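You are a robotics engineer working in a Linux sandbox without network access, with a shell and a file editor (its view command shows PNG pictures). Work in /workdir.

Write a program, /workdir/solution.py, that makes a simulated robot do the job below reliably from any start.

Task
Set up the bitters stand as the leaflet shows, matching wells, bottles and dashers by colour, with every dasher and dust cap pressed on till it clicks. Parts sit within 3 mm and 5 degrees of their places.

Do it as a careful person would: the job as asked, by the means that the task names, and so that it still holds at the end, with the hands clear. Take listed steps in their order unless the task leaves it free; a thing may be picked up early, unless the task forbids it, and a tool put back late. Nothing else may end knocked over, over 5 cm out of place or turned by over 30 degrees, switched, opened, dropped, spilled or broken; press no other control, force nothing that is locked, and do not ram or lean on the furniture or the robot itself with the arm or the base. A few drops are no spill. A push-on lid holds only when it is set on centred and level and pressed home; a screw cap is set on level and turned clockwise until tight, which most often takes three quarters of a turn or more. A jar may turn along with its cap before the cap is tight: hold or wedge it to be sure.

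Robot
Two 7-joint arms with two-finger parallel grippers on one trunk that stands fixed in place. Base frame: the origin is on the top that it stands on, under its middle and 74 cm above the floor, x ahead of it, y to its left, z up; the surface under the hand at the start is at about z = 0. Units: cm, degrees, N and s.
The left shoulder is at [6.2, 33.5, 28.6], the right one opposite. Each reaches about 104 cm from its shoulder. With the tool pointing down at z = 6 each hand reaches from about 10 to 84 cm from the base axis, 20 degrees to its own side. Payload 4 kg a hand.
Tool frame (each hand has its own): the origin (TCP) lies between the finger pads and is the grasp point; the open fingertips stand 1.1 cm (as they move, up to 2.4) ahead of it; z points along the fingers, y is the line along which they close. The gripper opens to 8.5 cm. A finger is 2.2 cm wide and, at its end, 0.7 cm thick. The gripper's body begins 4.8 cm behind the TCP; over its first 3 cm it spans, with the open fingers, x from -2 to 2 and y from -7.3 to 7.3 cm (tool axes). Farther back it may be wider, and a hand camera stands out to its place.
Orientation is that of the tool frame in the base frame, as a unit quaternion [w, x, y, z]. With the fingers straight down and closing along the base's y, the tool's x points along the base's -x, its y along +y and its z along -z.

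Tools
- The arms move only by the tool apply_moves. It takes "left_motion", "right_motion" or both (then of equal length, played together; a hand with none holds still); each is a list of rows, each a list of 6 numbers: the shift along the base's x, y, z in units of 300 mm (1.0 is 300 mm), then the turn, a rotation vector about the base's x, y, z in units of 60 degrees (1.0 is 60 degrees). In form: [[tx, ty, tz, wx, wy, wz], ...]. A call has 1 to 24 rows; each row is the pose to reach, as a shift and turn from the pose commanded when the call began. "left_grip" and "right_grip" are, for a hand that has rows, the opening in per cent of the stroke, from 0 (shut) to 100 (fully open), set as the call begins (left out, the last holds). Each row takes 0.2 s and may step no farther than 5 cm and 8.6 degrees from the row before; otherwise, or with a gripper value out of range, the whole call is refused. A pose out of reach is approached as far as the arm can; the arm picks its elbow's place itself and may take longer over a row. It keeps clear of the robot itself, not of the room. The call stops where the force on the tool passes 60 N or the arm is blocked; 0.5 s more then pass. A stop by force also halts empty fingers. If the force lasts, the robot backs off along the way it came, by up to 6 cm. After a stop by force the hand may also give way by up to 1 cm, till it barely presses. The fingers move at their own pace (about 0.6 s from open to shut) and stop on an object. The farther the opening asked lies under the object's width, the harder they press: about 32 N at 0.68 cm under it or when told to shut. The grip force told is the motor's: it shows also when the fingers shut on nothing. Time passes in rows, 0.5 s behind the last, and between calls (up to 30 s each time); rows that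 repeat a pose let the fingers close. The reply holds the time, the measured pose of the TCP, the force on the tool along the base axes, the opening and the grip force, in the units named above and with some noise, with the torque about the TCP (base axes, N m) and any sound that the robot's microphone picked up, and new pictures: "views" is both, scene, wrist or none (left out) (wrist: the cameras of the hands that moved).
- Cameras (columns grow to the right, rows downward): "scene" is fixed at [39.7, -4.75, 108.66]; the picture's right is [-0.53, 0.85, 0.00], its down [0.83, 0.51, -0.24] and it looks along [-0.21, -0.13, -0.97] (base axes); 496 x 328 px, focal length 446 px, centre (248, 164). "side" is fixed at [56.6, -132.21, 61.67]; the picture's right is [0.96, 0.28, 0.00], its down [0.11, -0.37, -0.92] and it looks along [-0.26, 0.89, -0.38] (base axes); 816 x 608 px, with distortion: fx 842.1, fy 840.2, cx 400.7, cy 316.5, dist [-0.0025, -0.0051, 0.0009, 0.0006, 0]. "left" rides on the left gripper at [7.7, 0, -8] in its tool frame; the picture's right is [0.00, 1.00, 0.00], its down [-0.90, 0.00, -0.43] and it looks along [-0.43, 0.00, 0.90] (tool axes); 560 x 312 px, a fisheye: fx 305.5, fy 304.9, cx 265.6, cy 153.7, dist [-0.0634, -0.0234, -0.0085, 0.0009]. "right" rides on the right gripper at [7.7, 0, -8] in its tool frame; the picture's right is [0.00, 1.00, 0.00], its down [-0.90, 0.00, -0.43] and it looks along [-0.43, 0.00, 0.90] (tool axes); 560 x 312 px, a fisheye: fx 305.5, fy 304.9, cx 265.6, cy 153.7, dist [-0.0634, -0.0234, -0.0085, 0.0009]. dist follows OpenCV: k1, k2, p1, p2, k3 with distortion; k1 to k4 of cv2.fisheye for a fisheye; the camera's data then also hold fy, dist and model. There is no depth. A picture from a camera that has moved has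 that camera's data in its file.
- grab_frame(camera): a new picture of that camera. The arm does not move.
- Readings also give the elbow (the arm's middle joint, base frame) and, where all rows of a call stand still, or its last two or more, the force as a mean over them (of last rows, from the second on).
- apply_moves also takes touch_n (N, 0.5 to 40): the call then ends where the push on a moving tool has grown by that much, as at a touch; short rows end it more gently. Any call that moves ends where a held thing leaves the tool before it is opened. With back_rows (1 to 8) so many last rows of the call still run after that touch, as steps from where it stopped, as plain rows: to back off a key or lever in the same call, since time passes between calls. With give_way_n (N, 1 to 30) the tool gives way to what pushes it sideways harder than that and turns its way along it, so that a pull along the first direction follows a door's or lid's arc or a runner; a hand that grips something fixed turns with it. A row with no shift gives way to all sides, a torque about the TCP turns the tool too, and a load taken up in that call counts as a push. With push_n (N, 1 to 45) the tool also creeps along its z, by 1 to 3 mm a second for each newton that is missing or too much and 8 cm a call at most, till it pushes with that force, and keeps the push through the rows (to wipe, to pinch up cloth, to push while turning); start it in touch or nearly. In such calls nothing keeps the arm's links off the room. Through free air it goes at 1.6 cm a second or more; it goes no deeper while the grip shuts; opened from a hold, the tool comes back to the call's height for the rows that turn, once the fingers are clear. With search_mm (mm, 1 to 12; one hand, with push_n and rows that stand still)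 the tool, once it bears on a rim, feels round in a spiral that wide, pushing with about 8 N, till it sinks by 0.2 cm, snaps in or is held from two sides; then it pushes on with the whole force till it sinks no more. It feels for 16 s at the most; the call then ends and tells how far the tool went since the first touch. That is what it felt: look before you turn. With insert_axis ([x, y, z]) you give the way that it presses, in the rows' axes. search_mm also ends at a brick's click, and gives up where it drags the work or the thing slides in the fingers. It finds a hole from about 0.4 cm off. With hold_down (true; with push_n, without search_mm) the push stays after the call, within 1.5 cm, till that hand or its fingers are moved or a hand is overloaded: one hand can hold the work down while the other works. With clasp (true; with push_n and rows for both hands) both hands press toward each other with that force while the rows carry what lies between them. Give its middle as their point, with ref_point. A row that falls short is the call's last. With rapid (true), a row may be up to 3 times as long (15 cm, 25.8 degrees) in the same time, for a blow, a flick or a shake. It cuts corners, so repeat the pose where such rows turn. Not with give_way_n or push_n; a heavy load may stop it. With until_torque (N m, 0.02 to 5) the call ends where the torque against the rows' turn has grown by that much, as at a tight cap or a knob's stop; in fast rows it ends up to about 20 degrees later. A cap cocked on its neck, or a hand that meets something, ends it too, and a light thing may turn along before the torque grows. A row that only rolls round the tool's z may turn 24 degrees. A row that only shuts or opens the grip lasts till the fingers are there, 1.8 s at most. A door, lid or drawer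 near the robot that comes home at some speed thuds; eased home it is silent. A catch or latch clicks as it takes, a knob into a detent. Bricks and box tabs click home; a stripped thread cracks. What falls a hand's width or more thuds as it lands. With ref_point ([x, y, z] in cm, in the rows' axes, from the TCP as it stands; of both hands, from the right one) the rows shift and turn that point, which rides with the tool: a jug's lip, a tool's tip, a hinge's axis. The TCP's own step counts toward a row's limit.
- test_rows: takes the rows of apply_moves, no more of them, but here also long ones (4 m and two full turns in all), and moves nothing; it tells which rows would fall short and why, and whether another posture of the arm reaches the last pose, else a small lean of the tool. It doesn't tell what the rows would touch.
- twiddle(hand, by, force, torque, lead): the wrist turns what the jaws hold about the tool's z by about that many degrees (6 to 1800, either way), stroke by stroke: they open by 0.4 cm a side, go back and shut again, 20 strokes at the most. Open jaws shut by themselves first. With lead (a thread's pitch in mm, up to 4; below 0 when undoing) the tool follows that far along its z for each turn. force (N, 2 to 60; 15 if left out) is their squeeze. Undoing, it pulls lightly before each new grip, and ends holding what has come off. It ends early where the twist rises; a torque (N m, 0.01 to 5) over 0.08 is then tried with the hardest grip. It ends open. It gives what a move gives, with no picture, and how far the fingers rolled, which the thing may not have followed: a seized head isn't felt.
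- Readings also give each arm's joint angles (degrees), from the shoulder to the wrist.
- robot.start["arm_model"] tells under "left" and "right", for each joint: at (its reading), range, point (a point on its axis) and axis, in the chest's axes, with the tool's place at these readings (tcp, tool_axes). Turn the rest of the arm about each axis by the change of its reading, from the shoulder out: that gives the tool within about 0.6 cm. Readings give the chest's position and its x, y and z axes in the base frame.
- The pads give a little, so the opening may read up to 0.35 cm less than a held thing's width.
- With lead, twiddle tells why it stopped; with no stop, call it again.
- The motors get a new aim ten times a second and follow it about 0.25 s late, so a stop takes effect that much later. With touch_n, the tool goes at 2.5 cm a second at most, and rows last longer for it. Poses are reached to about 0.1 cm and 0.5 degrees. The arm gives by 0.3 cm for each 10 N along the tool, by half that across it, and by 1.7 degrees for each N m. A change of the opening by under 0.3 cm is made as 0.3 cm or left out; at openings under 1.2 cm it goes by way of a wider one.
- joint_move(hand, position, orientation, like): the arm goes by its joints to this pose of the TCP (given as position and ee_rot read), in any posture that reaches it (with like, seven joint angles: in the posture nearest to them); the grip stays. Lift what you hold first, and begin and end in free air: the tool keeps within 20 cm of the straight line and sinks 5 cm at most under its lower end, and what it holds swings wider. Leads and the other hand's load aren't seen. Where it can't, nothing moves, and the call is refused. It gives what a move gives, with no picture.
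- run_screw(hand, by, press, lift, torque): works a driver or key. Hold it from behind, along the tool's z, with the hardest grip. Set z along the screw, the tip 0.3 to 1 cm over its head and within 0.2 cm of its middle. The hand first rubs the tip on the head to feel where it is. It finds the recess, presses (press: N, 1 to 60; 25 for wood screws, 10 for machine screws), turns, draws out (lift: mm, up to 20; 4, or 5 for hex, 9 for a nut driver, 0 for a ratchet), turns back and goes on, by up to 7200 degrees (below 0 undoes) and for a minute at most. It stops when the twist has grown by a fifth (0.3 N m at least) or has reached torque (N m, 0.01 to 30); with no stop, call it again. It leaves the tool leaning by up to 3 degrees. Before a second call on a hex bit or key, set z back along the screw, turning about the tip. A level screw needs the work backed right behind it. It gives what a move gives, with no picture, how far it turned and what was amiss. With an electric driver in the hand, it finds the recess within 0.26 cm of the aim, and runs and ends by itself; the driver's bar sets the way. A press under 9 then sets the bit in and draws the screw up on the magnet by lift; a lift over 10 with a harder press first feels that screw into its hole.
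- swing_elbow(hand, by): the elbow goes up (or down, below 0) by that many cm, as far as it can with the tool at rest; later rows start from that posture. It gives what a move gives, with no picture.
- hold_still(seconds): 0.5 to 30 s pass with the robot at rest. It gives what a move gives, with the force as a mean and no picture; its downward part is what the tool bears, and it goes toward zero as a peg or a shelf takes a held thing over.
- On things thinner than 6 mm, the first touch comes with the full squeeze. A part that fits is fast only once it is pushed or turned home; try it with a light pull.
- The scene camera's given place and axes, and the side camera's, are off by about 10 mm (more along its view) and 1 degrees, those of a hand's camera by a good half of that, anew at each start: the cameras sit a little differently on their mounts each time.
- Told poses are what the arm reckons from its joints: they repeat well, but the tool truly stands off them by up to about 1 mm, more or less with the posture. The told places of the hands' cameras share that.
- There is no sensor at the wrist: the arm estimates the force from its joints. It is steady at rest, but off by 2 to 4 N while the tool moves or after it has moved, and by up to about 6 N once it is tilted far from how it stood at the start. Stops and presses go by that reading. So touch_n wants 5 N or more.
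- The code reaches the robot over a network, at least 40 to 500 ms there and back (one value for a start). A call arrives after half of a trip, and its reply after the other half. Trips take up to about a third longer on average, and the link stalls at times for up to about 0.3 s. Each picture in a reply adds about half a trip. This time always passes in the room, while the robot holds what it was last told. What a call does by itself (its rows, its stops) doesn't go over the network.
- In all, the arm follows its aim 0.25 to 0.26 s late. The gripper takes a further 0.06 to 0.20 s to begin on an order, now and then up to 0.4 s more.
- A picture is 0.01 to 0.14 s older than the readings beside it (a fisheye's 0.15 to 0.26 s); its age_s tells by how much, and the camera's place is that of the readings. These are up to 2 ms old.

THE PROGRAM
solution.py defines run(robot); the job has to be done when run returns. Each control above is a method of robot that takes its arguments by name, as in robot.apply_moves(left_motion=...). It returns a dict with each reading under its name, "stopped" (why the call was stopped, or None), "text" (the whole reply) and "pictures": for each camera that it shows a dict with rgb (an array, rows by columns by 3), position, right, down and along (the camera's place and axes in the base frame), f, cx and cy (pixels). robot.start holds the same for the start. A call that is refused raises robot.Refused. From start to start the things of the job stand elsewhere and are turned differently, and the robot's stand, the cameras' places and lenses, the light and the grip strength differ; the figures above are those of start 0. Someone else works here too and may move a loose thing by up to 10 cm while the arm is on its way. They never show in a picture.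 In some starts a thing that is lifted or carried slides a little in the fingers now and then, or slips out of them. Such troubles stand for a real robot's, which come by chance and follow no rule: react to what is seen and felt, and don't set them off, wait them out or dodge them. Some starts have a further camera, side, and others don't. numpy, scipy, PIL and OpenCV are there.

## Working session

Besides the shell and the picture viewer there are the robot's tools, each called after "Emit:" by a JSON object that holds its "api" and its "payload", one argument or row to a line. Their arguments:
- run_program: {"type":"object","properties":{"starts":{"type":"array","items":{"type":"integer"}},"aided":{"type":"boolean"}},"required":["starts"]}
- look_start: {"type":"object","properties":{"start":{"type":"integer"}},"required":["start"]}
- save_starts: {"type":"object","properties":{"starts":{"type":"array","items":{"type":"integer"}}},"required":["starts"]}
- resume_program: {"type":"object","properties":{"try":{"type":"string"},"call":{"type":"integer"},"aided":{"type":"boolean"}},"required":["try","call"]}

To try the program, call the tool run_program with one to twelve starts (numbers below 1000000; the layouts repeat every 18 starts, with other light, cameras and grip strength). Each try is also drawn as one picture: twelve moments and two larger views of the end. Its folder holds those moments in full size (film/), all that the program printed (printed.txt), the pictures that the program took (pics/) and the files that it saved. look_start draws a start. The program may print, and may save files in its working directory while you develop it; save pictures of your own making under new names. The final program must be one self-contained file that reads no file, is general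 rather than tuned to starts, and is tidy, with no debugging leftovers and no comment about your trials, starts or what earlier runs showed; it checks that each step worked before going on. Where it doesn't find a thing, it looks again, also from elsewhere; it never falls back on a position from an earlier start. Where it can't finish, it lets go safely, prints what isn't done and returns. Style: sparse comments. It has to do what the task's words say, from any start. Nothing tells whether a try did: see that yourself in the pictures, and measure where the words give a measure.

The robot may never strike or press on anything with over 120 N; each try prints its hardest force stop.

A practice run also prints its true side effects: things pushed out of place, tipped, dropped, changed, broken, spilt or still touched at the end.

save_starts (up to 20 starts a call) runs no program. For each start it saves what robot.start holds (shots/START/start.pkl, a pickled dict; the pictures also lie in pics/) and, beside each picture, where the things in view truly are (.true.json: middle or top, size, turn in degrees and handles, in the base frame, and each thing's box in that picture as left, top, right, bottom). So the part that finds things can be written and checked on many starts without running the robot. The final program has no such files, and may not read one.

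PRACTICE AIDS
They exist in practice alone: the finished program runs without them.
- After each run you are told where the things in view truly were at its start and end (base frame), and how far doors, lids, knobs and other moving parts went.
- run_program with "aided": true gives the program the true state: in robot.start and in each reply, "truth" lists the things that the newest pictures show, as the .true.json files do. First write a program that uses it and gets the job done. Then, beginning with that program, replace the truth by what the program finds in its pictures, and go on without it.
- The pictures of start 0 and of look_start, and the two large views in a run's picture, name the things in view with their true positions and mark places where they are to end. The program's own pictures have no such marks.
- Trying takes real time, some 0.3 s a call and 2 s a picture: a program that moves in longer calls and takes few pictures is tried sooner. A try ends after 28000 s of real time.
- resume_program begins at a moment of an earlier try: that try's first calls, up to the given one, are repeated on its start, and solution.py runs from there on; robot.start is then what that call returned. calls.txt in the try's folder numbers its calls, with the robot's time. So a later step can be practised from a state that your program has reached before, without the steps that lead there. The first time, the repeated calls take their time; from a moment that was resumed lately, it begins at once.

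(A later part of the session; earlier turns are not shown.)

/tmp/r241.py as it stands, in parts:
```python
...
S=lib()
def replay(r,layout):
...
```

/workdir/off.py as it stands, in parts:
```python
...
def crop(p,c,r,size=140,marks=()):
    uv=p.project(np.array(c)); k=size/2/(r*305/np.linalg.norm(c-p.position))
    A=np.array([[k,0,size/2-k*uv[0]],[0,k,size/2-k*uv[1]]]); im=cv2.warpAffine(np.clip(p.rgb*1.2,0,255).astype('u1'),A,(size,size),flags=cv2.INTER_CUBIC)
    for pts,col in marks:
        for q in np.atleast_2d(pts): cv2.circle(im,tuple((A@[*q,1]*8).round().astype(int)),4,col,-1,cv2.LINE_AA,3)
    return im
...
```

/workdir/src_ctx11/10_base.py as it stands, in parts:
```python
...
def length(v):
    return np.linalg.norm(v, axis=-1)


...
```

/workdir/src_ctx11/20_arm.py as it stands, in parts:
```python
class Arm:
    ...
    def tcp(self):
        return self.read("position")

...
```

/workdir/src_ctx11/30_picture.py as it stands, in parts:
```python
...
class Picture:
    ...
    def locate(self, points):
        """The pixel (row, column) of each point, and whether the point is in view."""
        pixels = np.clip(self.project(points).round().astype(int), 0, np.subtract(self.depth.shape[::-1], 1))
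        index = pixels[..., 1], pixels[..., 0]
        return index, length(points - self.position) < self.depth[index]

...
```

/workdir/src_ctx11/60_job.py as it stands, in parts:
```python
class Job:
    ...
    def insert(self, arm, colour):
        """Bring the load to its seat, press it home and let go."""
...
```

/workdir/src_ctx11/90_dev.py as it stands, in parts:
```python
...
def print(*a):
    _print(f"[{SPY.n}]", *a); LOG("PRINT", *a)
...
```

```bash
cd /workdir && cat src/60_job.py
```

```text
class Job:
    def __init__(self, robot):
        self.arms = [Arm(robot, name) for name in ("left", "right")]
        self.room = Room(self.arms)
        self.eyes, self.planner = Eyes(robot, self.room), Planner(self.room)
        self.busy = None  # the arm at work; the other one is in its berth
        self.calibrated = False
        self.rounds = 0

    def travel(self, arm, goal, floor=19.0, opening=None):
        width = arm.opening if opening is None else opening
        for leg in Router(self.room, arm, goal, width).legs(floor):
            if np.ptp(leg, axis=0).max() > 0.02:
                arm.follow(between(leg, 3.2 if arm.load else 4.4), grip=opening)
                opening = None
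        if opening is not None:
            arm.grip(opening)

    def park(self, arm):
        if length(self.room.berths[arm][:3] - arm.pose[:3]) > 5:
            with contextlib.suppress(NoWay):
                self.travel(arm, self.room.berths[arm])

    def use(self, arm):
        self.park(self.arms[arm is self.arms[0]])
        self.busy = arm

    def views(self, arm, poses):
        """Pictures from those of some poses that the arm can get to."""
        pictures = []
        for pose in poses:
            pose = arm.lifted(arm.unwound(pose))
            if arm.slack(pose) > 0 and self.room.gaps(arm, pose[None], self.room.obstacles(arm), STROKE)[0] > 1.5:
                self.use(arm)
                with contextlib.suppress(NoWay):
                    self.travel(arm, pose, opening=STROKE)
                    pictures.append(self.eyes.look(arm))
        return pictures

    def first_look(self):
        """Turn each hand round above the table, to find the stand and the leaflet."""
        pictures = [self.eyes.look(arm) for arm in self.arms]
        for arm in self.arms:
            arm.move(arm.lifted(shifted(arm.pose, [-6 * (0 < self.rounds < 3), 0, 0]), 37))
            arm.untangle()
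        for tilt, turns in ((0, [45, 135, 225, 315]), (15, [90, 180, 270])):
            for arm in self.arms:
                azimuth = arm.azimuth(arm.pose)
                for turn in turns[::1 if arm.pose[3] - azimuth < 180 else -1]:
                    with contextlib.suppress(NoWay):
                        arm.move(np.r_[arm.pose[:3], azimuth + turn, tilt])
                    pictures.append(self.eyes.look(arm))
                arm.gain = wood_gain([p.data["rgb"] for p in pictures if p.arm is arm])
            if self.eyes.find_fixtures(pictures):
                return pictures
        self.rounds += 1
        raise Trouble("the stand and its leaflet are not to be seen")

    def over_stand(self, arm, shots):
        stand = self.room.stand
        azimuth = bearing(np.r_[stand[:2], 0] - arm.shoulder)
        return [np.r_[placed(stand, [[along, 0, height]])[0], azimuth + turn, 0] for along, height, turn in shots]

    def over_table(self, arm, spread=(1, 1)):
        """Poses that show the arm's side of the table, other ones each time."""
        side = np.sign(arm.shoulder[1])
        shift = [5 * np.sin(self.rounds * 2.0), 8 * np.sin(self.rounds * 1.3), 0, 50 * self.rounds, 0]
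        poses = np.array([(52, 20, 36, 200, 0), (38, 24, 34, 180, 0), (38, 28, 32, 270, 0), (28, 6, 30, 120, 0)])
        return (poses + shift) * [spread[0], spread[1] * side, 1, side, 1]

    def calibrate(self, pictures):
        """Fit each hand's camera to the stand's rings, seen from all round."""
        shots = [(0, 24, 40), (5, 18, 110), (-5, 24, 180), (-5, 18, 250), (5, 24, 320)]
        for arm in self.arms[::-1]:
            pictures += self.views(arm, [*self.over_table(arm), *self.over_stand(arm, shots)])
            if not self.eyes.track_stand([p for p in pictures if p.arm is arm], arm=arm):
                raise Trouble(f"the {arm.name} camera cannot be fitted to the stand")
        self.room.tall = find_tall_things(pictures, self.room.veil(pictures))
        self.calibrated = True
        return pictures

    def survey(self, pictures):
        """Look round, farther afield each time, till all parts are found."""
        for spread in ((1, 1), (1.2, 1.9), (0.6, 0.5)):
            if pictures and self.eyes.take_stock(pictures):
                return
            self.rounds += 1
            for arm in sorted(self.arms, key=lambda arm: arm is not self.busy):
                over_stand = self.over_stand(arm, [(0, 27, 90 + 70 * self.rounds)])
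                pictures += self.views(arm, [*self.over_table(arm, spread), *over_stand])
        self.eyes.take_stock(pictures, leniency=0.12)

    def approach(self, grasps):
        """Go to the start of the first of some grasps that the arm has a way to."""
        for grasp in grasps[:30:5]:
            self.planner.tried.append(grasp)
            self.use(grasp.arm)
            with contextlib.suppress(NoWay):
                self.travel(grasp.arm, grasp.start, opening=grasp.opening)
                if grasp.arm.can_follow(between([grasp.start, drawn_back(grasp.pose, 6), grasp.pose], 3.0)):
                    return grasp
        raise Trouble(f"there is no way to the {grasps[0].part}")

    def pick(self, grasps):
        """Take a part up; gives the arm that has it."""
        grasp = self.approach(grasps)
        arm, part = grasp.arm, grasp.part
        LOG("pick", part, arm.name, grasp.pose.round(1), round(grasp.opening, 1), round(grasp.merit, 1))  # dev
        pictures = [self.eyes.look(arm)]
        if part.kind is CAP and not self.eyes.check_posture(pictures[0], part):
            LOG("PRINT other posture")  # dev
            raise Rethink
        if not self.eyes.track(pictures, part, 0.9, 40):
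            raise Trouble(f"the {part} is no longer where it was")
        if abs(grasp.aim()[3] - grasp.pose[3]) > 12:
            LOG("PRINT turned")  # dev
            raise Rethink
        above = 0.7 * (part.balls()[:, 2].max() - grasp.aim()[2]) + 4.5
        arm.move(drawn_back(grasp.aim(), max(above, 3)))
        if arm.lower(grasp.aim(), 9, 0.45):
            raise Trouble(f"the fingers met something on their way to the {part}")
        pictures.append(self.eyes.look(arm))
        if not self.eyes.track(pictures, part, 0.9):
            raise Trouble(f"the {part} is not between the fingers")
        if part.kind is CAP and is_reversed(*pictures, part):
            part.foot, part.axis = part.at(CAP.height), -part.axis
            arm.move(drawn_back(arm.pose, 5), 1.5)
            LOG("PRINT reversed")  # dev
            raise Rethink
        if abs(grasp.aim() - arm.pose)[:3].max() > 0.08:
            arm.move(grasp.aim(), 0.3)
        load = in_hand(part, arm.tcp, arm.axes)
        arm.grip(0, pressing=True)
        LOG("grip", arm.opening, arm.read("gripper_force"), load.foot.round(2))  # dev
        if arm.opening < SHUT or abs(arm.opening - load.width) > 0.25 and not grasp.rough:
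            arm.grip(grasp.opening, pressing=True)
            raise Trouble(f"the fingers did not close on the {part}")
        arm.load = load if load.endwise else centred(load, grasp.hold)
        self.room.parts.remove(part)
        arm.move(shifted(arm.pose, 2.5 * UP), 1.0)
        return arm

    def carry(self, arm, poses, rise):
        """Bring the load over the first of some poses that the arm has a way to."""
        for pose in poses[:12:2]:
            with contextlib.suppress(NoWay):
                self.travel(arm, shifted(pose, rise * UP), floor=0)
                if arm.can_follow(between([arm.pose, pose], 3.0)):
                    return pose
        raise NoWay(f"there is no way to carry the {arm.load}")

    def release(self, arm):
        """Open the fingers and lift them off the part."""
        part, width, arm.load = arm.carried(), arm.opening, None
        self.room.parts.append(part)
        arm.grip(width + 1.6, pressing=True)
        if width > 2 * BOTTLE.radius - 0.5:
            arm.move(drawn_back(arm.pose, 6), 1.5)
        arm.move(shifted(arm.pose, (6 if part.kind is DASHER else 4) * UP), 1.5)
        return part

    def set_down(self, arm, spot, yaw=None):
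        """Stand the load on a spot, or lay it there with the tool at a yaw."""
        lying = yaw is not None
        poses = self.planner.placing(arm, arm.load, spot, lying=lying)[0]
        if lying:
            poses = poses[np.argsort(abs((poses[:, 3] - yaw + 180) % 360 - 180))]
        yaw = self.carry(arm, poses, 3)[3]
        picture = self.eyes.look(arm)
        self.eyes.check_load(picture)
        if not self.eyes.is_bare(picture, spot):
            raise NoWay(f"the spot for the {arm.load} is not free")
        pose = set_poses(arm.load, spot, yaw, lying)[0]
        arm.move(shifted(pose, 1.2 * UP), 1.0)
        if not any(arm.lower(shifted(pose, -depth * UP), 5, 0.08) for depth in (1, 2.5, 4)):
            raise Trouble(f"the {arm.load} did not come to rest")
        LOG("set down", arm.tcp[2] - pose[2], arm.push())  # dev
        arm.move(shifted(arm.pose, 0.02 * UP), pressing=True)
        part = self.release(arm)
        part.axis = unit(part.axis * [1, 1, 0]) if lying else UP
        part.foot[2] = part.kind.radius * lying

    def put_away(self, arm):
        """Set the load down wherever there is room."""
        ways = [None, arm.pose[3]] if abs(upright_tilt(arm.load)) < MOST_TILT else [arm.pose[3]]
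        for yaw, spot in itertools.product(ways, itertools.islice(self.planner.free_spots(arm.tcp), 8)):
            with contextlib.suppress(NoWay):
                return self.set_down(arm, spot, yaw)
        raise Trouble(f"there is no room for the {arm.load}")

    def target(self, pictures, kind, colour):
        """Where a part's foot is to go, from a look at what takes it."""
        under = self.room.stack(colour)[-1:]
        if not any(self.eyes.track(pictures, part) for part in under) and not self.eyes.track_stand(pictures):
            raise Trouble("the stand is no longer where it was")
        return np.r_[under[0].foot[:2], kind.seat] if under else self.room.seat(kind, colour)

    def insert(self, arm, colour):
        """Bring the load to its seat, press it home and let go."""
        room, kind = self.room, arm.load.kind
        poses = self.planner.placing(arm, arm.load, room.seat(kind, colour), room.stack(colour))[0]
        yaw = self.carry(arm, poses, kind.entry + 5.5)[3]
        if arm.opening < kind.width - 0.25:
            raise Trouble(f"the {arm.load} has shifted in the fingers")
        pictures = []
        for rise in (0.9, 0.6):
            pictures.append(self.eyes.look(arm))
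            self.eyes.check_load(pictures[-1])
            pose = set_poses(arm.load, self.target(pictures, kind, colour), yaw)[0]
            arm.move(shifted(pose, (kind.entry + rise) * UP), 1.5)
        room.pressed.discard((kind, colour))
        arm.clicks = 0
        short = self.feel_in(arm, pose)
        if kind is not BOTTLE and short < 0.85 and self.press(arm, (20, 23, 26)):
            room.pressed.add((kind, colour))
        elif short > (kind.entry - 0.55 if kind is BOTTLE else 0.4):
            arm.move(shifted(pose, (kind.entry + 2) * UP), 1.0)
            raise Trouble(f"the {arm.load} did not go in")
        arm.move(shifted(arm.pose, 0.025 * max(arm.push(), 0) * UP), pressing=True)
        room.home[kind, colour] = part = self.release(arm)
        part.foot[2], part.axis = kind.seat, UP
        if not self.eyes.track([self.eyes.look(arm)], part):
            raise Trouble(f"the {part} does not show in its seat")

    def feel_in(self, arm, pose):
        """Lower the load into its seat, trying round about where it lands on the rim; tells how far short it stays."""
        kind = arm.load.kind
        rings = [r * 1.3 * kind.play * heading(pose[3] + np.arange(0, 360, 60 / r)) for r in (1, 2, 3)]
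        for hop in np.vstack([0 * UP, *rings]):
            aim = shifted(pose, hop)
            if hop.any():
                arm.move(shifted(arm.pose, 0.35 * UP), pressing=True)
                arm.move(np.r_[aim[:2], arm.pose[2:]])
            touched = arm.lower(shifted(aim, -1.2 * UP), 6, 0.11)
            LOG("feel", hop[:2].round(2), "dz", round(arm.tcp[2] - pose[2], 2), arm.read("contact_force"), (arm.tcp - aim[:3])[:2].round(2))  # dev
            if not touched:
                break
            if arm.tcp[2] - pose[2] < kind.entry - 0.55:
                return arm.tcp[2] - pose[2]
        return np.inf

    def press(self, arm, forces):
        """Push down with one force after the other, till it clicks; tells whether it did."""
        for force in forces:
            if not arm.clicks:
                start = np.r_[arm.pose[:2], arm.aim[2], arm.pose[3:]]
                goal = shifted(start, -(0.08 + 0.035 * max(force - arm.push(), 0)) * UP)
                arm.follow(np.linspace(start, goal, 6)[1:], pressing=True)
                LOG("press", force, arm.read("contact_force"), arm.tcp[2], arm.clicks)  # dev
        return arm.clicks > 0

    def press_home(self, seat):
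        """Press on the top of a part that sits loose in its seat, with the shut fingertips."""
        part = self.room.home[seat]
        below_tips = replace(part, foot=(FINGERTIP + part.kind.height) * UP, axis=-UP)
        for arm in sorted(self.arms, key=lambda arm: arm is not self.busy):
            for pose in self.planner.placing(arm, below_tips, part.foot, self.room.stack(seat[1]))[0][:1]:
                self.use(arm)
                self.travel(arm, shifted(pose, 4 * UP), opening=3.0)
                self.eyes.track([self.eyes.look(arm)], part)
                pose[:2] = part.foot[:2]
                arm.move(shifted(pose, 2.0 * UP), 0.5, grip=0)
                arm.clicks = 0
                seated = arm.lower(shifted(pose, -0.6 * UP), 7, 0.12) and arm.tcp[2] < pose[2] + 0.9
                clicked = seated and self.press(arm, (22, 28, 34))
                arm.move(shifted(pose, 3 * UP), 1.0)
                if not seated:
                    raise Trouble(f"the {part} is not in its seat")
                if not clicked:
                    print(f"The {part} was pressed firmly, but no click was heard.")
                return self.room.pressed.add(seat)
        raise Trouble(f"the {part} is out of reach")

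    def shift(self, part, wanted):
        """Move a part to a free spot, if there is a way to."""
        for grasp, spot, yaw in self.planner.shift(part, wanted):
            LOG("shift", part, spot, yaw)  # dev
            self.set_down(self.pick([grasp]), spot, yaw)
            return True
        return False

    def fittings(self, part, colour):
        return self.planner.fittings(part, self.room.seat(part.kind, colour), self.room.stack(colour), self.busy)

    def step(self, kind):
        """Fit one part of a kind, or else make way for that."""
        room = self.room
        parts = list(filter(room.over_stand, room.loose(kind))) or room.loose(kind)
        pairs = [(part, room.wanting(kind)[0] if kind is CAP else part.colour) for part in parts]
        if not pairs:
            raise Trouble(f"a {kind.name} is missing")
        ways = [(grasps, colour) for part, colour in pairs if (grasps := self.fittings(part, colour))]
        if ways:
            grasps, colour = max(ways, key=lambda way: way[0][0].merit)
            if grasps[0].merit > 5 or len(ways) == len(pairs):
                return self.insert(self.pick(grasps), colour)
        for part, colour in pairs:
            if self.shift(part, lambda moved: self.fittings(moved, colour)):
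                return
        for other in room.loose():
            if any(0 < length(other.centre - part.centre) < 12 for part, _ in pairs) and self.shift(other, bool):
                return
        raise Trouble(f"no {kind.name} is within reach")

    def recover(self):
        """Put down what is in the fingers and take the hands up."""
        for arm in self.arms:
            arm.reply = arm.robot.hold_still(seconds=1)
            arm.sync()
            arm.lift_elbow()
            if arm.load and arm.opening > SHUT:
                self.put_away(arm)
            arm.load = None
            if arm.pose[2] < 19:
                arm.move(drawn_back(arm.pose, 5), 1.5, pressing=True)

    def prepare(self):
        if self.calibrated:
            self.recover()
        self.survey([] if self.calibrated else self.calibrate(self.first_look()))

    def assemble(self):
        room, idle = self.room, 0
        while room.unpressed() or any(map(room.wanting, KINDS)):
            fitted = len(room.home)
            if room.unpressed():
                self.press_home(room.unpressed()[0])
            else:
                with contextlib.suppress(Rethink):
                    self.step(next(filter(room.wanting, KINDS)))
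            idle = idle + 1 if len(room.home) == fitted else 0
            if idle > MOST_SHIFTS:
                raise Trouble("moving the parts about does not help")
        pictures = self.views(self.busy, self.over_stand(self.busy, [(0, 30, 90), (0, 30, 180), (0, 30, 270)]))
        if pictures and not (self.eyes.track_stand(pictures) and self.eyes.check_stand(pictures)):
            raise Trouble("the stand does not look as it should")

    def work(self):
        setbacks = most = 0
        while setbacks < MOST_SETBACKS:
            try:
                self.prepare()
                return self.assemble()
            except Trouble as trouble:
                print(f"Setback: {trouble}.")
                setbacks = 1 if len(self.room.home) > most else setbacks + 1
                most = max(most, len(self.room.home))
                for arm in self.arms:
                    arm.sync()

    def finish(self):
        """Let go, get the hands clear and tell what is left to do."""
        for arm in self.arms if self.calibrated else ():
            with contextlib.suppress(Trouble):
                if arm.load:
                    self.recover()
            with contextlib.suppress(Trouble):
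                if arm.load:
                    arm.lower(np.r_[arm.pose[:2], FINGERTIP, arm.pose[3:]], 6, 0.4)
                    self.release(arm)
                self.park(arm)
        for kind in KINDS:
            for colour in self.room.wanting(kind):
                print(f"Not done: the {kind.name} for the {colour} well.")
        for kind, colour in self.room.unpressed():
            print(f"Not done: the {kind.name} on the {colour} bottle is not pressed home.")


def run(robot):
    job = Job(robot)
    try:
        job.work()
    finally:
        job.finish()
```

```bash
cd /workdir; cat off.py; cat /tmp/r241.py; grep -h "slipped" runs/0[3-5]*/printed.txt | sed 's/.*Setback: the [a-z]* //' | sort | uniq -c
```

```text
"offline helpers: recorded runs"
import sys, glob, pickle, os, importlib, types, time
import numpy as np, cv2
from dev import load, tile, save
np.set_printoptions(precision=2,suppress=True,linewidth=200)
def lib():
    m=types.ModuleType('S'); sys.modules['S']=m
    for f in sorted(glob.glob('/workdir/src/*.py')):
        if 'dev' not in os.path.basename(f): exec(compile(open(f).read(),f,'exec'),m.__dict__)
    return m
RUNS={int(d.split('start')[1]):d for d in glob.glob('/workdir/runs/01[456]_start*')}
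def raw(d):
    fs=sorted(f for f in glob.glob(d+'/pics/*.png') if f.endswith(('left.png','right.png')))
    return [(int(os.path.basename(f).split('_')[0]),'left' if 'left' in os.path.basename(f) else 'right',load(f)) for f in fs]
def things(d): return pickle.load(open(d+'/truth.pkl','rb'))
class FakeArm:
    def __init__(s,name): s.name=name; s.mount=np.zeros(6); s.gain=None; s.opening=8.5; s.load=None; s.shoulder=np.array([6.2,33.5 if name=='left' else -33.5,28.6])
_c,_s=np.cos(np.radians(25.3)),np.sin(np.radians(25.3))
def camtool():
    st=pickle.load(open('/workdir/shots/0/start.pkl','rb')); p=st['pictures']['right']
    from scipy.spatial.transform import Rotation as R
    A=R.from_quat(np.roll(st['right_ee_rot'],-1)).as_matrix()
    return np.array([p['right'],p['down'],p['along']])@A,(np.array(p['position'])-st['right_position'])@A
CT=camtool()
def pictures(S,d):
    arms={n:FakeArm(n) for n in('left','right')}; out=[]; R=raw(d)
    for n,a in arms.items(): a.gain=S.wood_gain([p['rgb'] for k,c,p in R if c==n][:5])
    for k,c,p in R:
        a=arms[c]; told=np.array([p['right'],p['down'],p['along']]); a.axes=told.T@CT[0]; a.tcp=p['position']-a.axes@CT[1]
        q=S.Picture(a,p); q.n=k; out.append(q.cover(np.zeros((0,4))))
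    return arms,out
def true_parts(S,T):
    out=[]
    for t in T:
        n=t['name']; c=np.array(t['centre'],float)
        k=S.BOTTLE if 'bottle' in n else S.DASHER if 'dasher' in n else S.CAP if n=='dust cap' else None
        if k is None: continue
        h={'bottle':13.5,'dasher':5.9,'dust cap':2.1}[k.name]/2
        ax=S.UP.copy() if t['tilt']<30 else S.heading(t['yaw']+90)
        p=S.Part(k,n.split()[0] if k is not S.CAP else 'black',c-h*ax,ax)
        if p.upright: p.foot[2]=t['foot_top_z'][0]
        if not any(q.kind is k and S.length(q.foot-p.foot)<.5 for q in out): out.append(p)
    return out
def place(T,n):
    t=[t for t in T if t['name']==n]
    return np.r_[t[0]['centre'][:2],t[0]['yaw']] if t else None
def calibrated(S,s):
    M=pickle.load(open('/workdir/mounts.pkl','rb')); arms,P=pictures(S,RUNS[s])
    for n,a in arms.items(): a.mount=M[s][n]
    return arms,P,things(RUNS[s])
def crop(p,c,r,size=140,marks=()):
    uv=p.project(np.array(c)); k=size/2/(r*305/np.linalg.norm(c-p.position))
    A=np.array([[k,0,size/2-k*uv[0]],[0,k,size/2-k*uv[1]]]); im=cv2.warpAffine(np.clip(p.rgb*1.2,0,255).astype('u1'),A,(size,size),flags=cv2.INTER_CUBIC)
    for pts,col in marks:
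        for q in np.atleast_2d(pts): cv2.circle(im,tuple((A@[*q,1]*8).round().astype(int)),4,col,-1,cv2.LINE_AA,3)
    return im
def phase_a(P): return [p for a in {p.arm for p in P} for p in [q for q in P if q.arm is a][:5]]
def rundir(r): return glob.glob(f'/workdir/runs/{r}*')[0]
def room_of(S,st,start=None):
    class R: pass
    r=R(); r.start=dict(pickle.load(open('/workdir/shots/0/start.pkl','rb')),arm_model=st['model']); arms=[S.Arm(r,n) for n in('left','right')]
    room=S.Room(arms); K={k.name:k for k in S.KINDS}
    for k in "stand block leaflet wall clutter bare tall".split(): setattr(room,k,st.get(k,room.tall))
    for kind,colour,foot,axis,well in st['parts']:
        room.parts.append(S.Part(K[kind],colour,foot,axis))
        if well: room.home[K[kind],well]=room.parts[-1]
    for a,(m,g) in zip(arms,st['arms']): a.mount,a.gain=m,g
    if room.wall is not None: room.settle_arms()
    return room,arms
def looks(d): return sorted(int(os.path.basename(f)[:-4]) for f in glob.glob(d+'/pics/*.pkl'))
def look(S,r,n):
    "picture and room at look n of run r"
    d=rundir(r); k=looks(d).index(n)
    fs=sorted((f for f in glob.glob(d+'/pics/*.png') if not os.path.basename(f).startswith('000') and f.endswith(('left.png','right.png'))),key=lambda f:int(os.path.basename(f).split('_')[0]))
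    p=load(fs[k]); name='left' if 'left' in os.path.basename(fs[k]) else 'right'
    st,opening,ld=pickle.load(open(f'{d}/pics/{n:03d}.pkl','rb')); room,arms=room_of(S,st)
    a=FakeArm(name); a.mount,a.gain=st['arms'][name=='right']; a.opening=opening
    told=np.array([p['right'],p['down'],p['along']]); a.axes=told.T@CT[0]; a.tcp=p['position']-a.axes@CT[1]
    if ld:
        a.load=S.Part({k.name:k for k in S.KINDS}[ld[0]],*ld[1:]); a.carried=lambda:S.replace(a.load,foot=a.tcp+a.axes@a.load.foot,axis=a.axes@a.load.axis)
    return S.Picture(a,p),room
def setpose(S,arm,pose):
    from scipy.spatial.transform import Rotation as R
    arm.pose=arm.unwound(pose); arm.reply=dict(arm.reply); arm.reply[arm.name+'_position']=arm.pose[:3]; arm.reply[arm.name+'_elbow']=arm.elbow(arm.pose)
    arm.reply[arm.name+'_ee_rot']=np.roll(R.from_matrix(S.attitude(arm.pose)).as_quat(),1); arm.can_follow=lambda p:True
def state_before(r,n):
    f=[f for f in sorted(glob.glob(rundir(r)+'/state_*.pkl')) if int(f[-8:-4])<=n][-1]; return pickle.load(open(f,'rb'))
from off import *
S=lib()
def replay(r,layout):
    d=rundir(r)
    calls=[l.split() for l in open(d+'/calls.txt')]
    grabs=[int(c[0]) for c in calls if c[-1]=='grab_frame']
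    fake,P=pictures(S,d); P=[p for p in P if p.n>0]
    for g,p in zip(grabs,P): p.call=g
    class R: pass
    r=R(); r.start=pickle.load(open(f'/workdir/shots/{layout}/start.pkl','rb'))
    arms=[S.Arm(r,n) for n in('left','right')]; A={a.name:a for a in arms}
    for a in arms: a.gain=fake[a.name].gain
    for p in P: p.arm=A[p.arm.name]
    room=S.Room(arms); eyes=S.Eyes(r,room)
    k=next(i for i,p in enumerate(P) if p.tcp[2]<16)-1
    eyes.find_fixtures(P[:10])
    for a in arms: eyes.track_stand([p for p in P[:k] if p.arm is a],arm=a)
    room.tall=S.find_tall_things(P[:k],room.veil(P[:k]))
    hs=[int(c[0]) for c in calls if c[-1]=='hold_still']
    return P,k,room,eyes,arms,hs
if __name__=='__main__':
    P,k,room,eyes,arms,hs=replay('051_start241',7)
    t=np.array([20.4,-13.3,3.4])
    Q=[p for p in P if p.call>hs[0] and p.locate(t)[1]]
    Q.sort(key=lambda p:S.length(p.position-t))
    print([(p.call,p.tcp.round().tolist()) for p in Q[:6]])
    cv2.imwrite('/workdir/v/c241.png',np.vstack([np.hstack([crop(p,t,6,240) for p in Q[i:i+3]]) for i in(0,3)])[...,::-1])
     34 bottle slipped out of the fingers.
     20 dasher slipped out of the fingers.
     10 dust cap slipped out of the fingers.
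```

```bash
cd /workdir && cat src/55_eyes.py; sed -n 100,150p runs/056_start252/calls.txt | cut -c1-160
```

```text
class Eyes:
    """Keeps the room up to date from the hands' pictures."""

    def __init__(self, robot, room):
        self.robot, self.room = robot, room

    def look(self, arm):
        return Picture(arm, self.robot.grab_frame(camera=arm.name)["pictures"][arm.name])

    def find_fixtures(self, pictures):
        """Tells whether the stand and the leaflet are known now."""
        room = self.room
        room.veil(pictures)
        room.stand = find_stand(pictures)
        room.leaflet = None if room.stand is None else find_leaflet(pictures, room.stand)
        if room.leaflet is not None:
            room.wall = find_wall(pictures, room.leaflet)
            room.settle_arms()
        return room.leaflet is not None

    def track_stand(self, pictures, guess=None, arm=None):
        """Bring the stand's place up to date; tells whether it is about where it was thought to be."""
        room = self.room
        room.veil(pictures, stand=False)
        stand, agreement = fit_stand(pictures, room.stand if guess is None else guess, arm)
        if agreement and agreement > 0.5:
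            room.stand = stand
            for (kind, colour), part in room.home.items():
                if length((part.foot - room.well(colour))[:2]) > 0.4:
                    part.foot = room.seat(kind, colour)
        return agreement is None or agreement > 0.5

    def score(self, pictures, part):
        self.room.veil(pictures, [part])
        return likeness(pictures, part, part.foot[None], part.axis[None])[0]

    def shows(self, pictures, part):
        """Whether a part is in its seat; None if that is out of view."""
        score = self.score(pictures, part)
        agreement = fit_part(pictures, part, [0.15, 0.15, 0.08])[1]
        LOG("check", part, round(score, 2), round(agreement, 2))  # dev
        return score + agreement > part.kind.match if agreement else None

    def check_stand(self, pictures):
        """Bring the record of what sits on the stand in line with the pictures; tells whether it was right."""
        room, before = self.room, dict(self.room.home)
        for colour in COLOURS:
            for part in room.stack(colour)[::-1]:
                if self.shows(pictures, part) in (True, None):
                    break
                room.parts.remove(room.home.pop((part.kind, colour)))
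            for kind in KINDS[len(room.stack(colour)):]:
                part = Part(kind, "black" if kind is CAP else colour, room.seat(kind, colour))
                if not self.shows(pictures, part):
                    break
                room.parts.append(part)
                room.home[kind, colour] = part
        return room.home == before

    def take_stock(self, pictures, leniency=0.0):
        """Find all parts afresh; tells whether none is missing."""
        room = self.room
        room.parts, block, room.block = list(room.home.values()), room.block, None
        if not self.track_stand(pictures):
            room.parts = []
            room.veil(pictures, stand=False)
            self.track_stand(pictures, find_stand(pictures))
            room.parts = list(room.home.values())
        self.check_stand(pictures)
        for kind in (BOTTLE, DASHER):
            balls = room.veil(pictures)
            for colour in room.wanting(kind):
                room.parts += find_parts(pictures, kind, colour, balls, room.stand, block, leniency)
        room.veil(pictures)
        dashers = [part for part in room.loose(DASHER) if part.upright]
        found = find_block(pictures, [part for part in dashers if part.in_block])
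        room.block = block = block if found is None else found
        for part in dashers if found is not None else ():
            in_hole = gap_to_holes(block, part.foot) < (1.5 if part.foot[2] < 1.5 else 0.4)
            if in_hole and part.foot[2] < STAND[2] - 1 or part.foot[2] < 1.5:
                part.foot[2] = DASHER.rests[int(in_hole)]
                room.veil(pictures, [part])
                part.foot = fit_part(pictures, part, [0.3, 0.3, 0.01])[0].foot
        balls = room.veil(pictures)
        room.parts += find_parts(pictures, CAP, "black", balls, room.stand, block, leniency, len(room.wanting(CAP)))
        room.bare, room.clutter = survey_table(pictures, room.veil(pictures))
        LOG("stock", len(room.parts), *(f"\n    {p} {p.foot.round(1)} {p.axis.round(1)}" for p in room.loose()))  # dev
        return len(room.parts) == len(KINDS) * len(COLOURS)

    def track(self, pictures, part, reach=0.0, swing=0):
        """Bring a part's place up to date; tells whether it is still about there."""
        swing *= part.lying
        guesses = [(part, self.score(pictures, part))]
        guesses += [settle(pictures, part.turned(angle), reach) for angle in range(-swing, swing + 1, 10) if reach]
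        doubt = [0.3, 0.3, 0.06] if reach else [0.15, 0.15, 0.08]
        fits = [(guess, score, *fit_part(pictures, guess, doubt, UP, min(swing, 6))) for guess, score in guesses]
        guess, score, fitted, agreement = max(fits, key=lambda fit: fit[1] + 3 * fit[3])
        LOG("track", part, (fitted.foot - part.foot).round(2), round(score, 2), round(agreement, 2))  # dev
        if score + agreement < (0.72 if reach else 0.55):
            return False
        found = fitted if agreement > 0.3 else guess
        part.foot, part.axis = found.foot, found.axis
        return True

    def check_posture(self, picture, cap):
        """From afar, a lying cap is much like a standing one; tells whether a near look bears the record out."""
        found = postures([picture], CAP, cap.colour, cap.centre * [1, 1, 0], self.room.veil([picture], [cap]))
        best, merit = max(found, key=lambda match: match[1] + 0.15 * (match[0].lying == cap.lying), default=(cap, 0))
        if merit < CAP.least or best.lying == cap.lying:
            return True
        cap.foot, cap.axis = best.foot, best.axis
        return False

    def check_load(self, picture):
        """Bring the place of a part in the fingers up to date; it may have slid down there."""
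        arm, part = picture.arm, picture.arm.carried()
        picture.cover(np.zeros((0, 4)))
        fits = [fit_part([picture], replace(part, foot=part.foot - slide * UP), [0.08, 0.08, 0.15 if slide else 0.08])
                for slide in np.arange(0, part.kind.slide, 0.3)]
        found, agreement = max(fits, key=lambda fit: fit[1] + 0.13 * (fit is fits[0]))
        load = in_hand(found, arm.tcp, arm.axes)
        LOG("load", (load.foot - arm.load.foot).round(2), round(upright_tilt(load) - upright_tilt(arm.load), 1), round(agreement, 2), arm.opening)  # dev
        if agreement > 0.3:
            arm.load = load

    def is_bare(self, picture, spot):
        picture.cover(np.vstack([self.room.veil([]), picture.load * [1, 1, 1, 1.3]]))
        index, seen = picture.locate(spot + grid(np.arange(-3, 3.1, 0.5), np.arange(-3, 3.1, 0.5), [0]))
        return (picture.maps["brown"][index][seen] < 0.2).sum() < 0.3 * seen.sum() + 5
100 127.8 s test_rows
101 128.7 s apply_moves
102 130.5 s apply_moves
103 132.3 s apply_moves
104 132.3 s grab_frame
105 132.5 s test_rows
106 134.2 s apply_moves
107 136.0 s apply_moves
108 137.0 s apply_moves
109 137.1 s grab_frame
110 137.2 s test_rows
111 138.2 s apply_moves
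112 139.9 s apply_moves
113 140.8 s swing_elbow
114 142.6 s apply_moves
115 143.8 s swing_elbow
116 143.9 s grab_frame
117 174.0 s test_rows
118 176.2 s apply_moves
119 178.3 s apply_moves
120 178.4 s test_rows
121 178.5 s grab_frame
122 179.8 s apply_moves
123 182.4 s apply_moves
124 182.4 s grab_frame
125 184.3 s apply_moves
126 186.1 s apply_moves
127 186.3 s test_rows
128 188.5 s apply_moves
129 190.9 s apply_moves
130 192.7 s apply_moves
131 192.7 s test_rows
132 192.8 s grab_frame
133 195.3 s apply_moves
134 195.4 s grab_frame
135 196.9 s apply_moves
136 202.1 s apply_moves
137 205.3 s apply_moves
138 206.3 s apply_moves
139 207.7 s apply_moves
140 209.4 s apply_moves
141 209.5 s grab_frame
142 212.7 s test_rows
143 213.6 s apply_moves
144 215.4 s apply_moves
145 215.5 s test_rows
146 215.5 s grab_frame
147 216.9 s apply_moves
148 219.5 s apply_moves
149 219.6 s grab_frame
150 221.4 s apply_moves
```

```bash
cd /workdir && grep -n hold_still runs/056_start252/calls.txt | head -8; sed -n 78,100p runs/056_start252/calls.txt; cat /tmp/m5.py; nproc; free -g; ls runs/056_start252/film
```

```text
213:213 324.8 s hold_still
214:214 326.3 s hold_still
243:243 378.7 s hold_still
244:244 380.2 s hold_still
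274:274 428.6 s hold_still
275:275 430.1 s hold_still
310:310 492.8 s hold_still
311:311 494.3 s hold_still
78 92.1 s grab_frame
79 96.3 s test_rows
80 102.2 s apply_moves
81 108.1 s apply_moves
82 109.7 s swing_elbow
83 109.8 s test_rows
84 111.6 s apply_moves
85 113.5 s apply_moves
86 115.1 s apply_moves
87 115.1 s grab_frame
88 115.3 s test_rows
89 117.0 s apply_moves
90 118.8 s apply_moves
91 120.4 s apply_moves
92 122.0 s apply_moves
93 122.8 s swing_elbow
94 122.9 s grab_frame
95 123.0 s test_rows
96 124.8 s apply_moves
97 126.6 s apply_moves
98 127.6 s apply_moves
99 127.6 s grab_frame
100 127.8 s test_rows
# Monte Carlo: a part falls near where it stood; cases are stored so that versions can be compared
import sys; sys.path.insert(0,'/tmp')
from t11 import *
src=open('/tmp/m1.py').read(); exec(src[src.index('def solve'):src.index('for s in map')])
def cases(s,seed,per):
    rng=np.random.default_rng(seed+s); room,arms=scene(s)
    for a in arms: setpose(S,a,room.berths[a])
    table=S.spatial.KDTree(room.bare[:,:2])
    for kind in S.KINDS:
        for c in S.COLOURS:
            part=[p for p in room.loose(kind) if p.colour in (c,'black')][0]; f0=part.centre.copy()
            for k in range(per[S.KINDS.index(kind)]):
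                for _ in range(50):
                    t=rng.uniform()**3; part.axis=S.heading(rng.uniform(0,360)); part.foot=((1-t)*f0+t*room.well(c))*[1,1,0]+rng.normal(0,7,3)*[1,1,0]+kind.radius*S.UP-kind.middle*part.axis
                    if S.gap_between(part.balls(),room.obstacles(skip=[part]))>-.2 and table.query(part.centre[:2])[0]<7 and not (abs((part.centre-room.leaflet*[1,1,0])@S.heading(room.leaflet[2]))<22 and (part.centre-room.leaflet*[1,1,0])@S.heading(room.leaflet[2]+90)>-10): break
                else: continue
                yield f'{s}.{kind.name[:3]}.{c}.{k}',room,arms,part,c
            part.foot,part.axis=room.seat(kind,c),S.UP; room.home[kind,c]=part
def near(room,part):
    B=part.balls(); G={'stand':S.slab(room.stand,S.STAND),'mast':S.MAST,'clutter':room.clutter,'tall':room.tall,'column':np.vstack([S.chain(a.shoulder*[1,1,0],a.shoulder,5.5) for a in room.arms]),
      'leaflet':np.c_[S.placed(room.leaflet,S.leaflet_face(np.linspace(-20.5,20.5,22),np.linspace(.02,.98,16))),np.full(352,1.3)]}
    if room.block is not None: G['block']=S.slab(room.block,S.BLOCK)
    L=[p.balls() for p in room.loose() if p is not part]
    if L: G['loose']=np.vstack(L)
    return ' '.join(f'{k} {g:.1f}' for k,b in G.items() if len(b) and (g:=S.gap_between(B,b))<7)
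def full(room,arms,part,c):
    o=solve(room,S.Planner(room),part,c,arms[1])
    if o and o[-1] in('STUCK','NOGRASP','LOOP'):
        return o
if __name__=='__main__':
  only=set(open(sys.argv[1]).read().split()) if sys.argv[1]!='-' else None
  for s in map(int,sys.argv[2:]):
    if only and not any(o.startswith(f'{s}.') for o in only): continue
    n=0; t0=time.time()
    for name,room,arms,part,c in cases(s,0,(3,1,1)):
        if only and name not in only: continue
        keep=part.foot.copy(),part.axis.copy(); parts=room.parts; n+=1
        o=full(room,arms,part,c); part.foot,part.axis=keep
        if o:
            room.parts=[p for p in parts if p is part or p in room.home.values() or p.kind is not part.kind and S.length(p.centre-part.centre)>12]
            o=full(room,arms,part,c); part.foot,part.axis=keep
            if o: print('BAD',name,part.centre[:2].round(),round(S.bearing(part.axis)),near(room,part),*o,flush=True)
            room.parts=parts
    print('n',s,n,'t%.0f'%(time.time()-t0),flush=True)
2
               total        used        free      shared  buff/cache   available
Mem:               3           0           3           0           0           3
Swap:              0           0           0
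00_0s.png
01_23s.png
02_48s.png
03_79s.png
04_108s.png
05_136s.png
06_195s.png
07_246s.png
08_313s.png
09_429s.png
10_535s.png
11_650s.png
```

```bash
cd /workdir && sed -n 198,216p runs/056_start252/calls.txt; cat /tmp/t11.py; sed -n '/def solve/,/for s in map/p' /tmp/m1.py; cat > /tmp/r252.py <<'E'
import sys; sys.path.insert(0,'/tmp')
from r241 import *
P,k,room,eyes,arms,hs=replay('056_start252',0)
print(room.stand,room.leaflet,room.wall)
t=np.array([28.3,3.8,2.3])
Q=[p for p in P if p.call>hs[0] and p.locate(t)[1]]
Q.sort(key=lambda p:S.length(p.position-t))
print([(p.call,p.tcp.round().tolist()) for p in Q[:6]])
cv2.imwrite('/workdir/v/c252.png',np.vstack([np.hstack([crop(p,t,16,360) for p in Q[i:i+3]]) for i in(0,3)])[...,::-1])
E
./py /tmp/r252.py
```

```text
198 303.7 s grab_frame
199 305.0 s test_rows
200 306.0 s apply_moves
201 308.5 s apply_moves
202 308.6 s test_rows
203 308.7 s grab_frame
204 310.0 s apply_moves
205 312.6 s apply_moves
206 312.6 s grab_frame
207 314.4 s apply_moves
208 316.1 s apply_moves
209 316.6 s test_rows
210 319.0 s apply_moves
211 321.6 s apply_moves
212 323.2 s apply_moves
213 324.8 s hold_still
214 326.3 s hold_still
215 326.4 s test_rows
216 329.6 s apply_moves
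import sys; sys.path.insert(0,'/workdir')
from off import *
import io,contextlib
S=lib()
class R: pass
def scene(s):
    fake,P,T=calibrated(S,s)
    r=R(); r.start=pickle.load(open(f'shots/{s%18}/start.pkl','rb')); arms=[S.Arm(r,n) for n in('left','right')]
    room=S.Room(arms); room.stand=place(T,'bitters stand'); room.leaflet=place(T,'leaflet'); room.block=place(T,'drying block'); room.parts=true_parts(S,T)
    if s in (25,28):
        for q in room.parts:
            if not q.upright: q.foot,q.axis=q.at(5.9),-q.axis
    balls=room.veil(P); room.wall=S.find_wall(phase_a(P),room.leaflet); room.bare,room.clutter=S.survey_table(P,balls)
    room.settle_arms(); return room,arms
if __name__=='__main__':
  for s in [int(a) for a in sys.argv[1:]] or sorted(RUNS):
    room,arms=scene(s); pl=S.Planner(room); t0=time.time(); out=[]; busy=arms[1]; home={}
    for kind in (S.BOTTLE,S.DASHER,S.CAP):
        for c in S.COLOURS:
            part=[p for p in room.parts if p.kind is kind and p.colour in (c,'black') and p not in home.values()][0]
            seat=room.well(c)+kind.seat*S.UP; under=[p for (k,cc),p in home.items() if cc==c]
            for _ in range(3):
                g=pl.fittings(part,seat,under,busy)
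                if g: break
                w=next(pl.shift(part,lambda p:pl.fittings(p,seat,under,busy)),None)
                if w is None: out.append(f'STUCK {part} {part.foot.round()}'); break
                gr,spot,yaw=w; out.append(f'[{gr.arm.name[0]}{gr.pose[4]:.0f}>{S.upright_tilt(gr.load):.0f} {spot[:2].round().astype(int)} {"lie" if yaw else ""}]')
                if yaw is None: part.foot,part.axis=spot,S.UP
                else:
                    pose=S.set_poses(gr.load,spot,yaw,True)[0]; ax=S.attitude(pose); part.foot,part.axis=pose[:3]+ax@gr.load.foot,ax@gr.load.axis
            if g: g=g[0]; busy=g.arm; out.append(f'{g.arm.name[0]}{g.pose[4]:.0f}/{g.merit:.1f}')
            part.foot,part.axis=seat,S.UP; home[kind,c]=part
    print(s,'t%.0f'%(time.time()-t0),len(room.clutter),' '.join(out))
def solve(room,pl,part,c,busy):
    seat=room.seat(part.kind,c); under=room.stack(c); out=[]
    for _ in range(4):
        if pl.fittings(part,seat,under,busy): return out
        w=next(pl.shift(part,lambda p:pl.fittings(p,seat,under,busy)),None)
        if w is None: return out+['STUCK' if any(pl.grasps(a,part) for a in room.arms) else 'NOGRASP']
        gr,spot,yaw=w; out.append(f'[{gr.arm.name[0]}{gr.pose[4]:.0f}{"E" if gr.load.endwise else ""} {"lie" if yaw else "up"}]'); pl.tried.append(gr)
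        if yaw is None: part.foot,part.axis=spot,S.UP
        else:
            pose=S.set_poses(gr.load,spot,yaw,True)[0]; ax=S.attitude(pose); part.foot,part.axis=pose[:3]+ax@gr.load.foot,ax@gr.load.axis
    return out+['LOOP']
for s in map(int,sys.argv[3:]):
[ 27.57  -4.22 315.59] [ 42.45   8.2  317.8 ] (array([0.67, 0.74, 0.  ]), np.float64(50.552014971832016))
[(273, [27.0, -4.0, 27.0]), (230, [28.0, -4.0, 27.0]), (394, [28.0, -4.0, 27.0]), (309, [28.0, -4.0, 27.0]), (287, [27.0, -4.0, 27.0]), (253, [28.0, -4.0, 27.0])]
```

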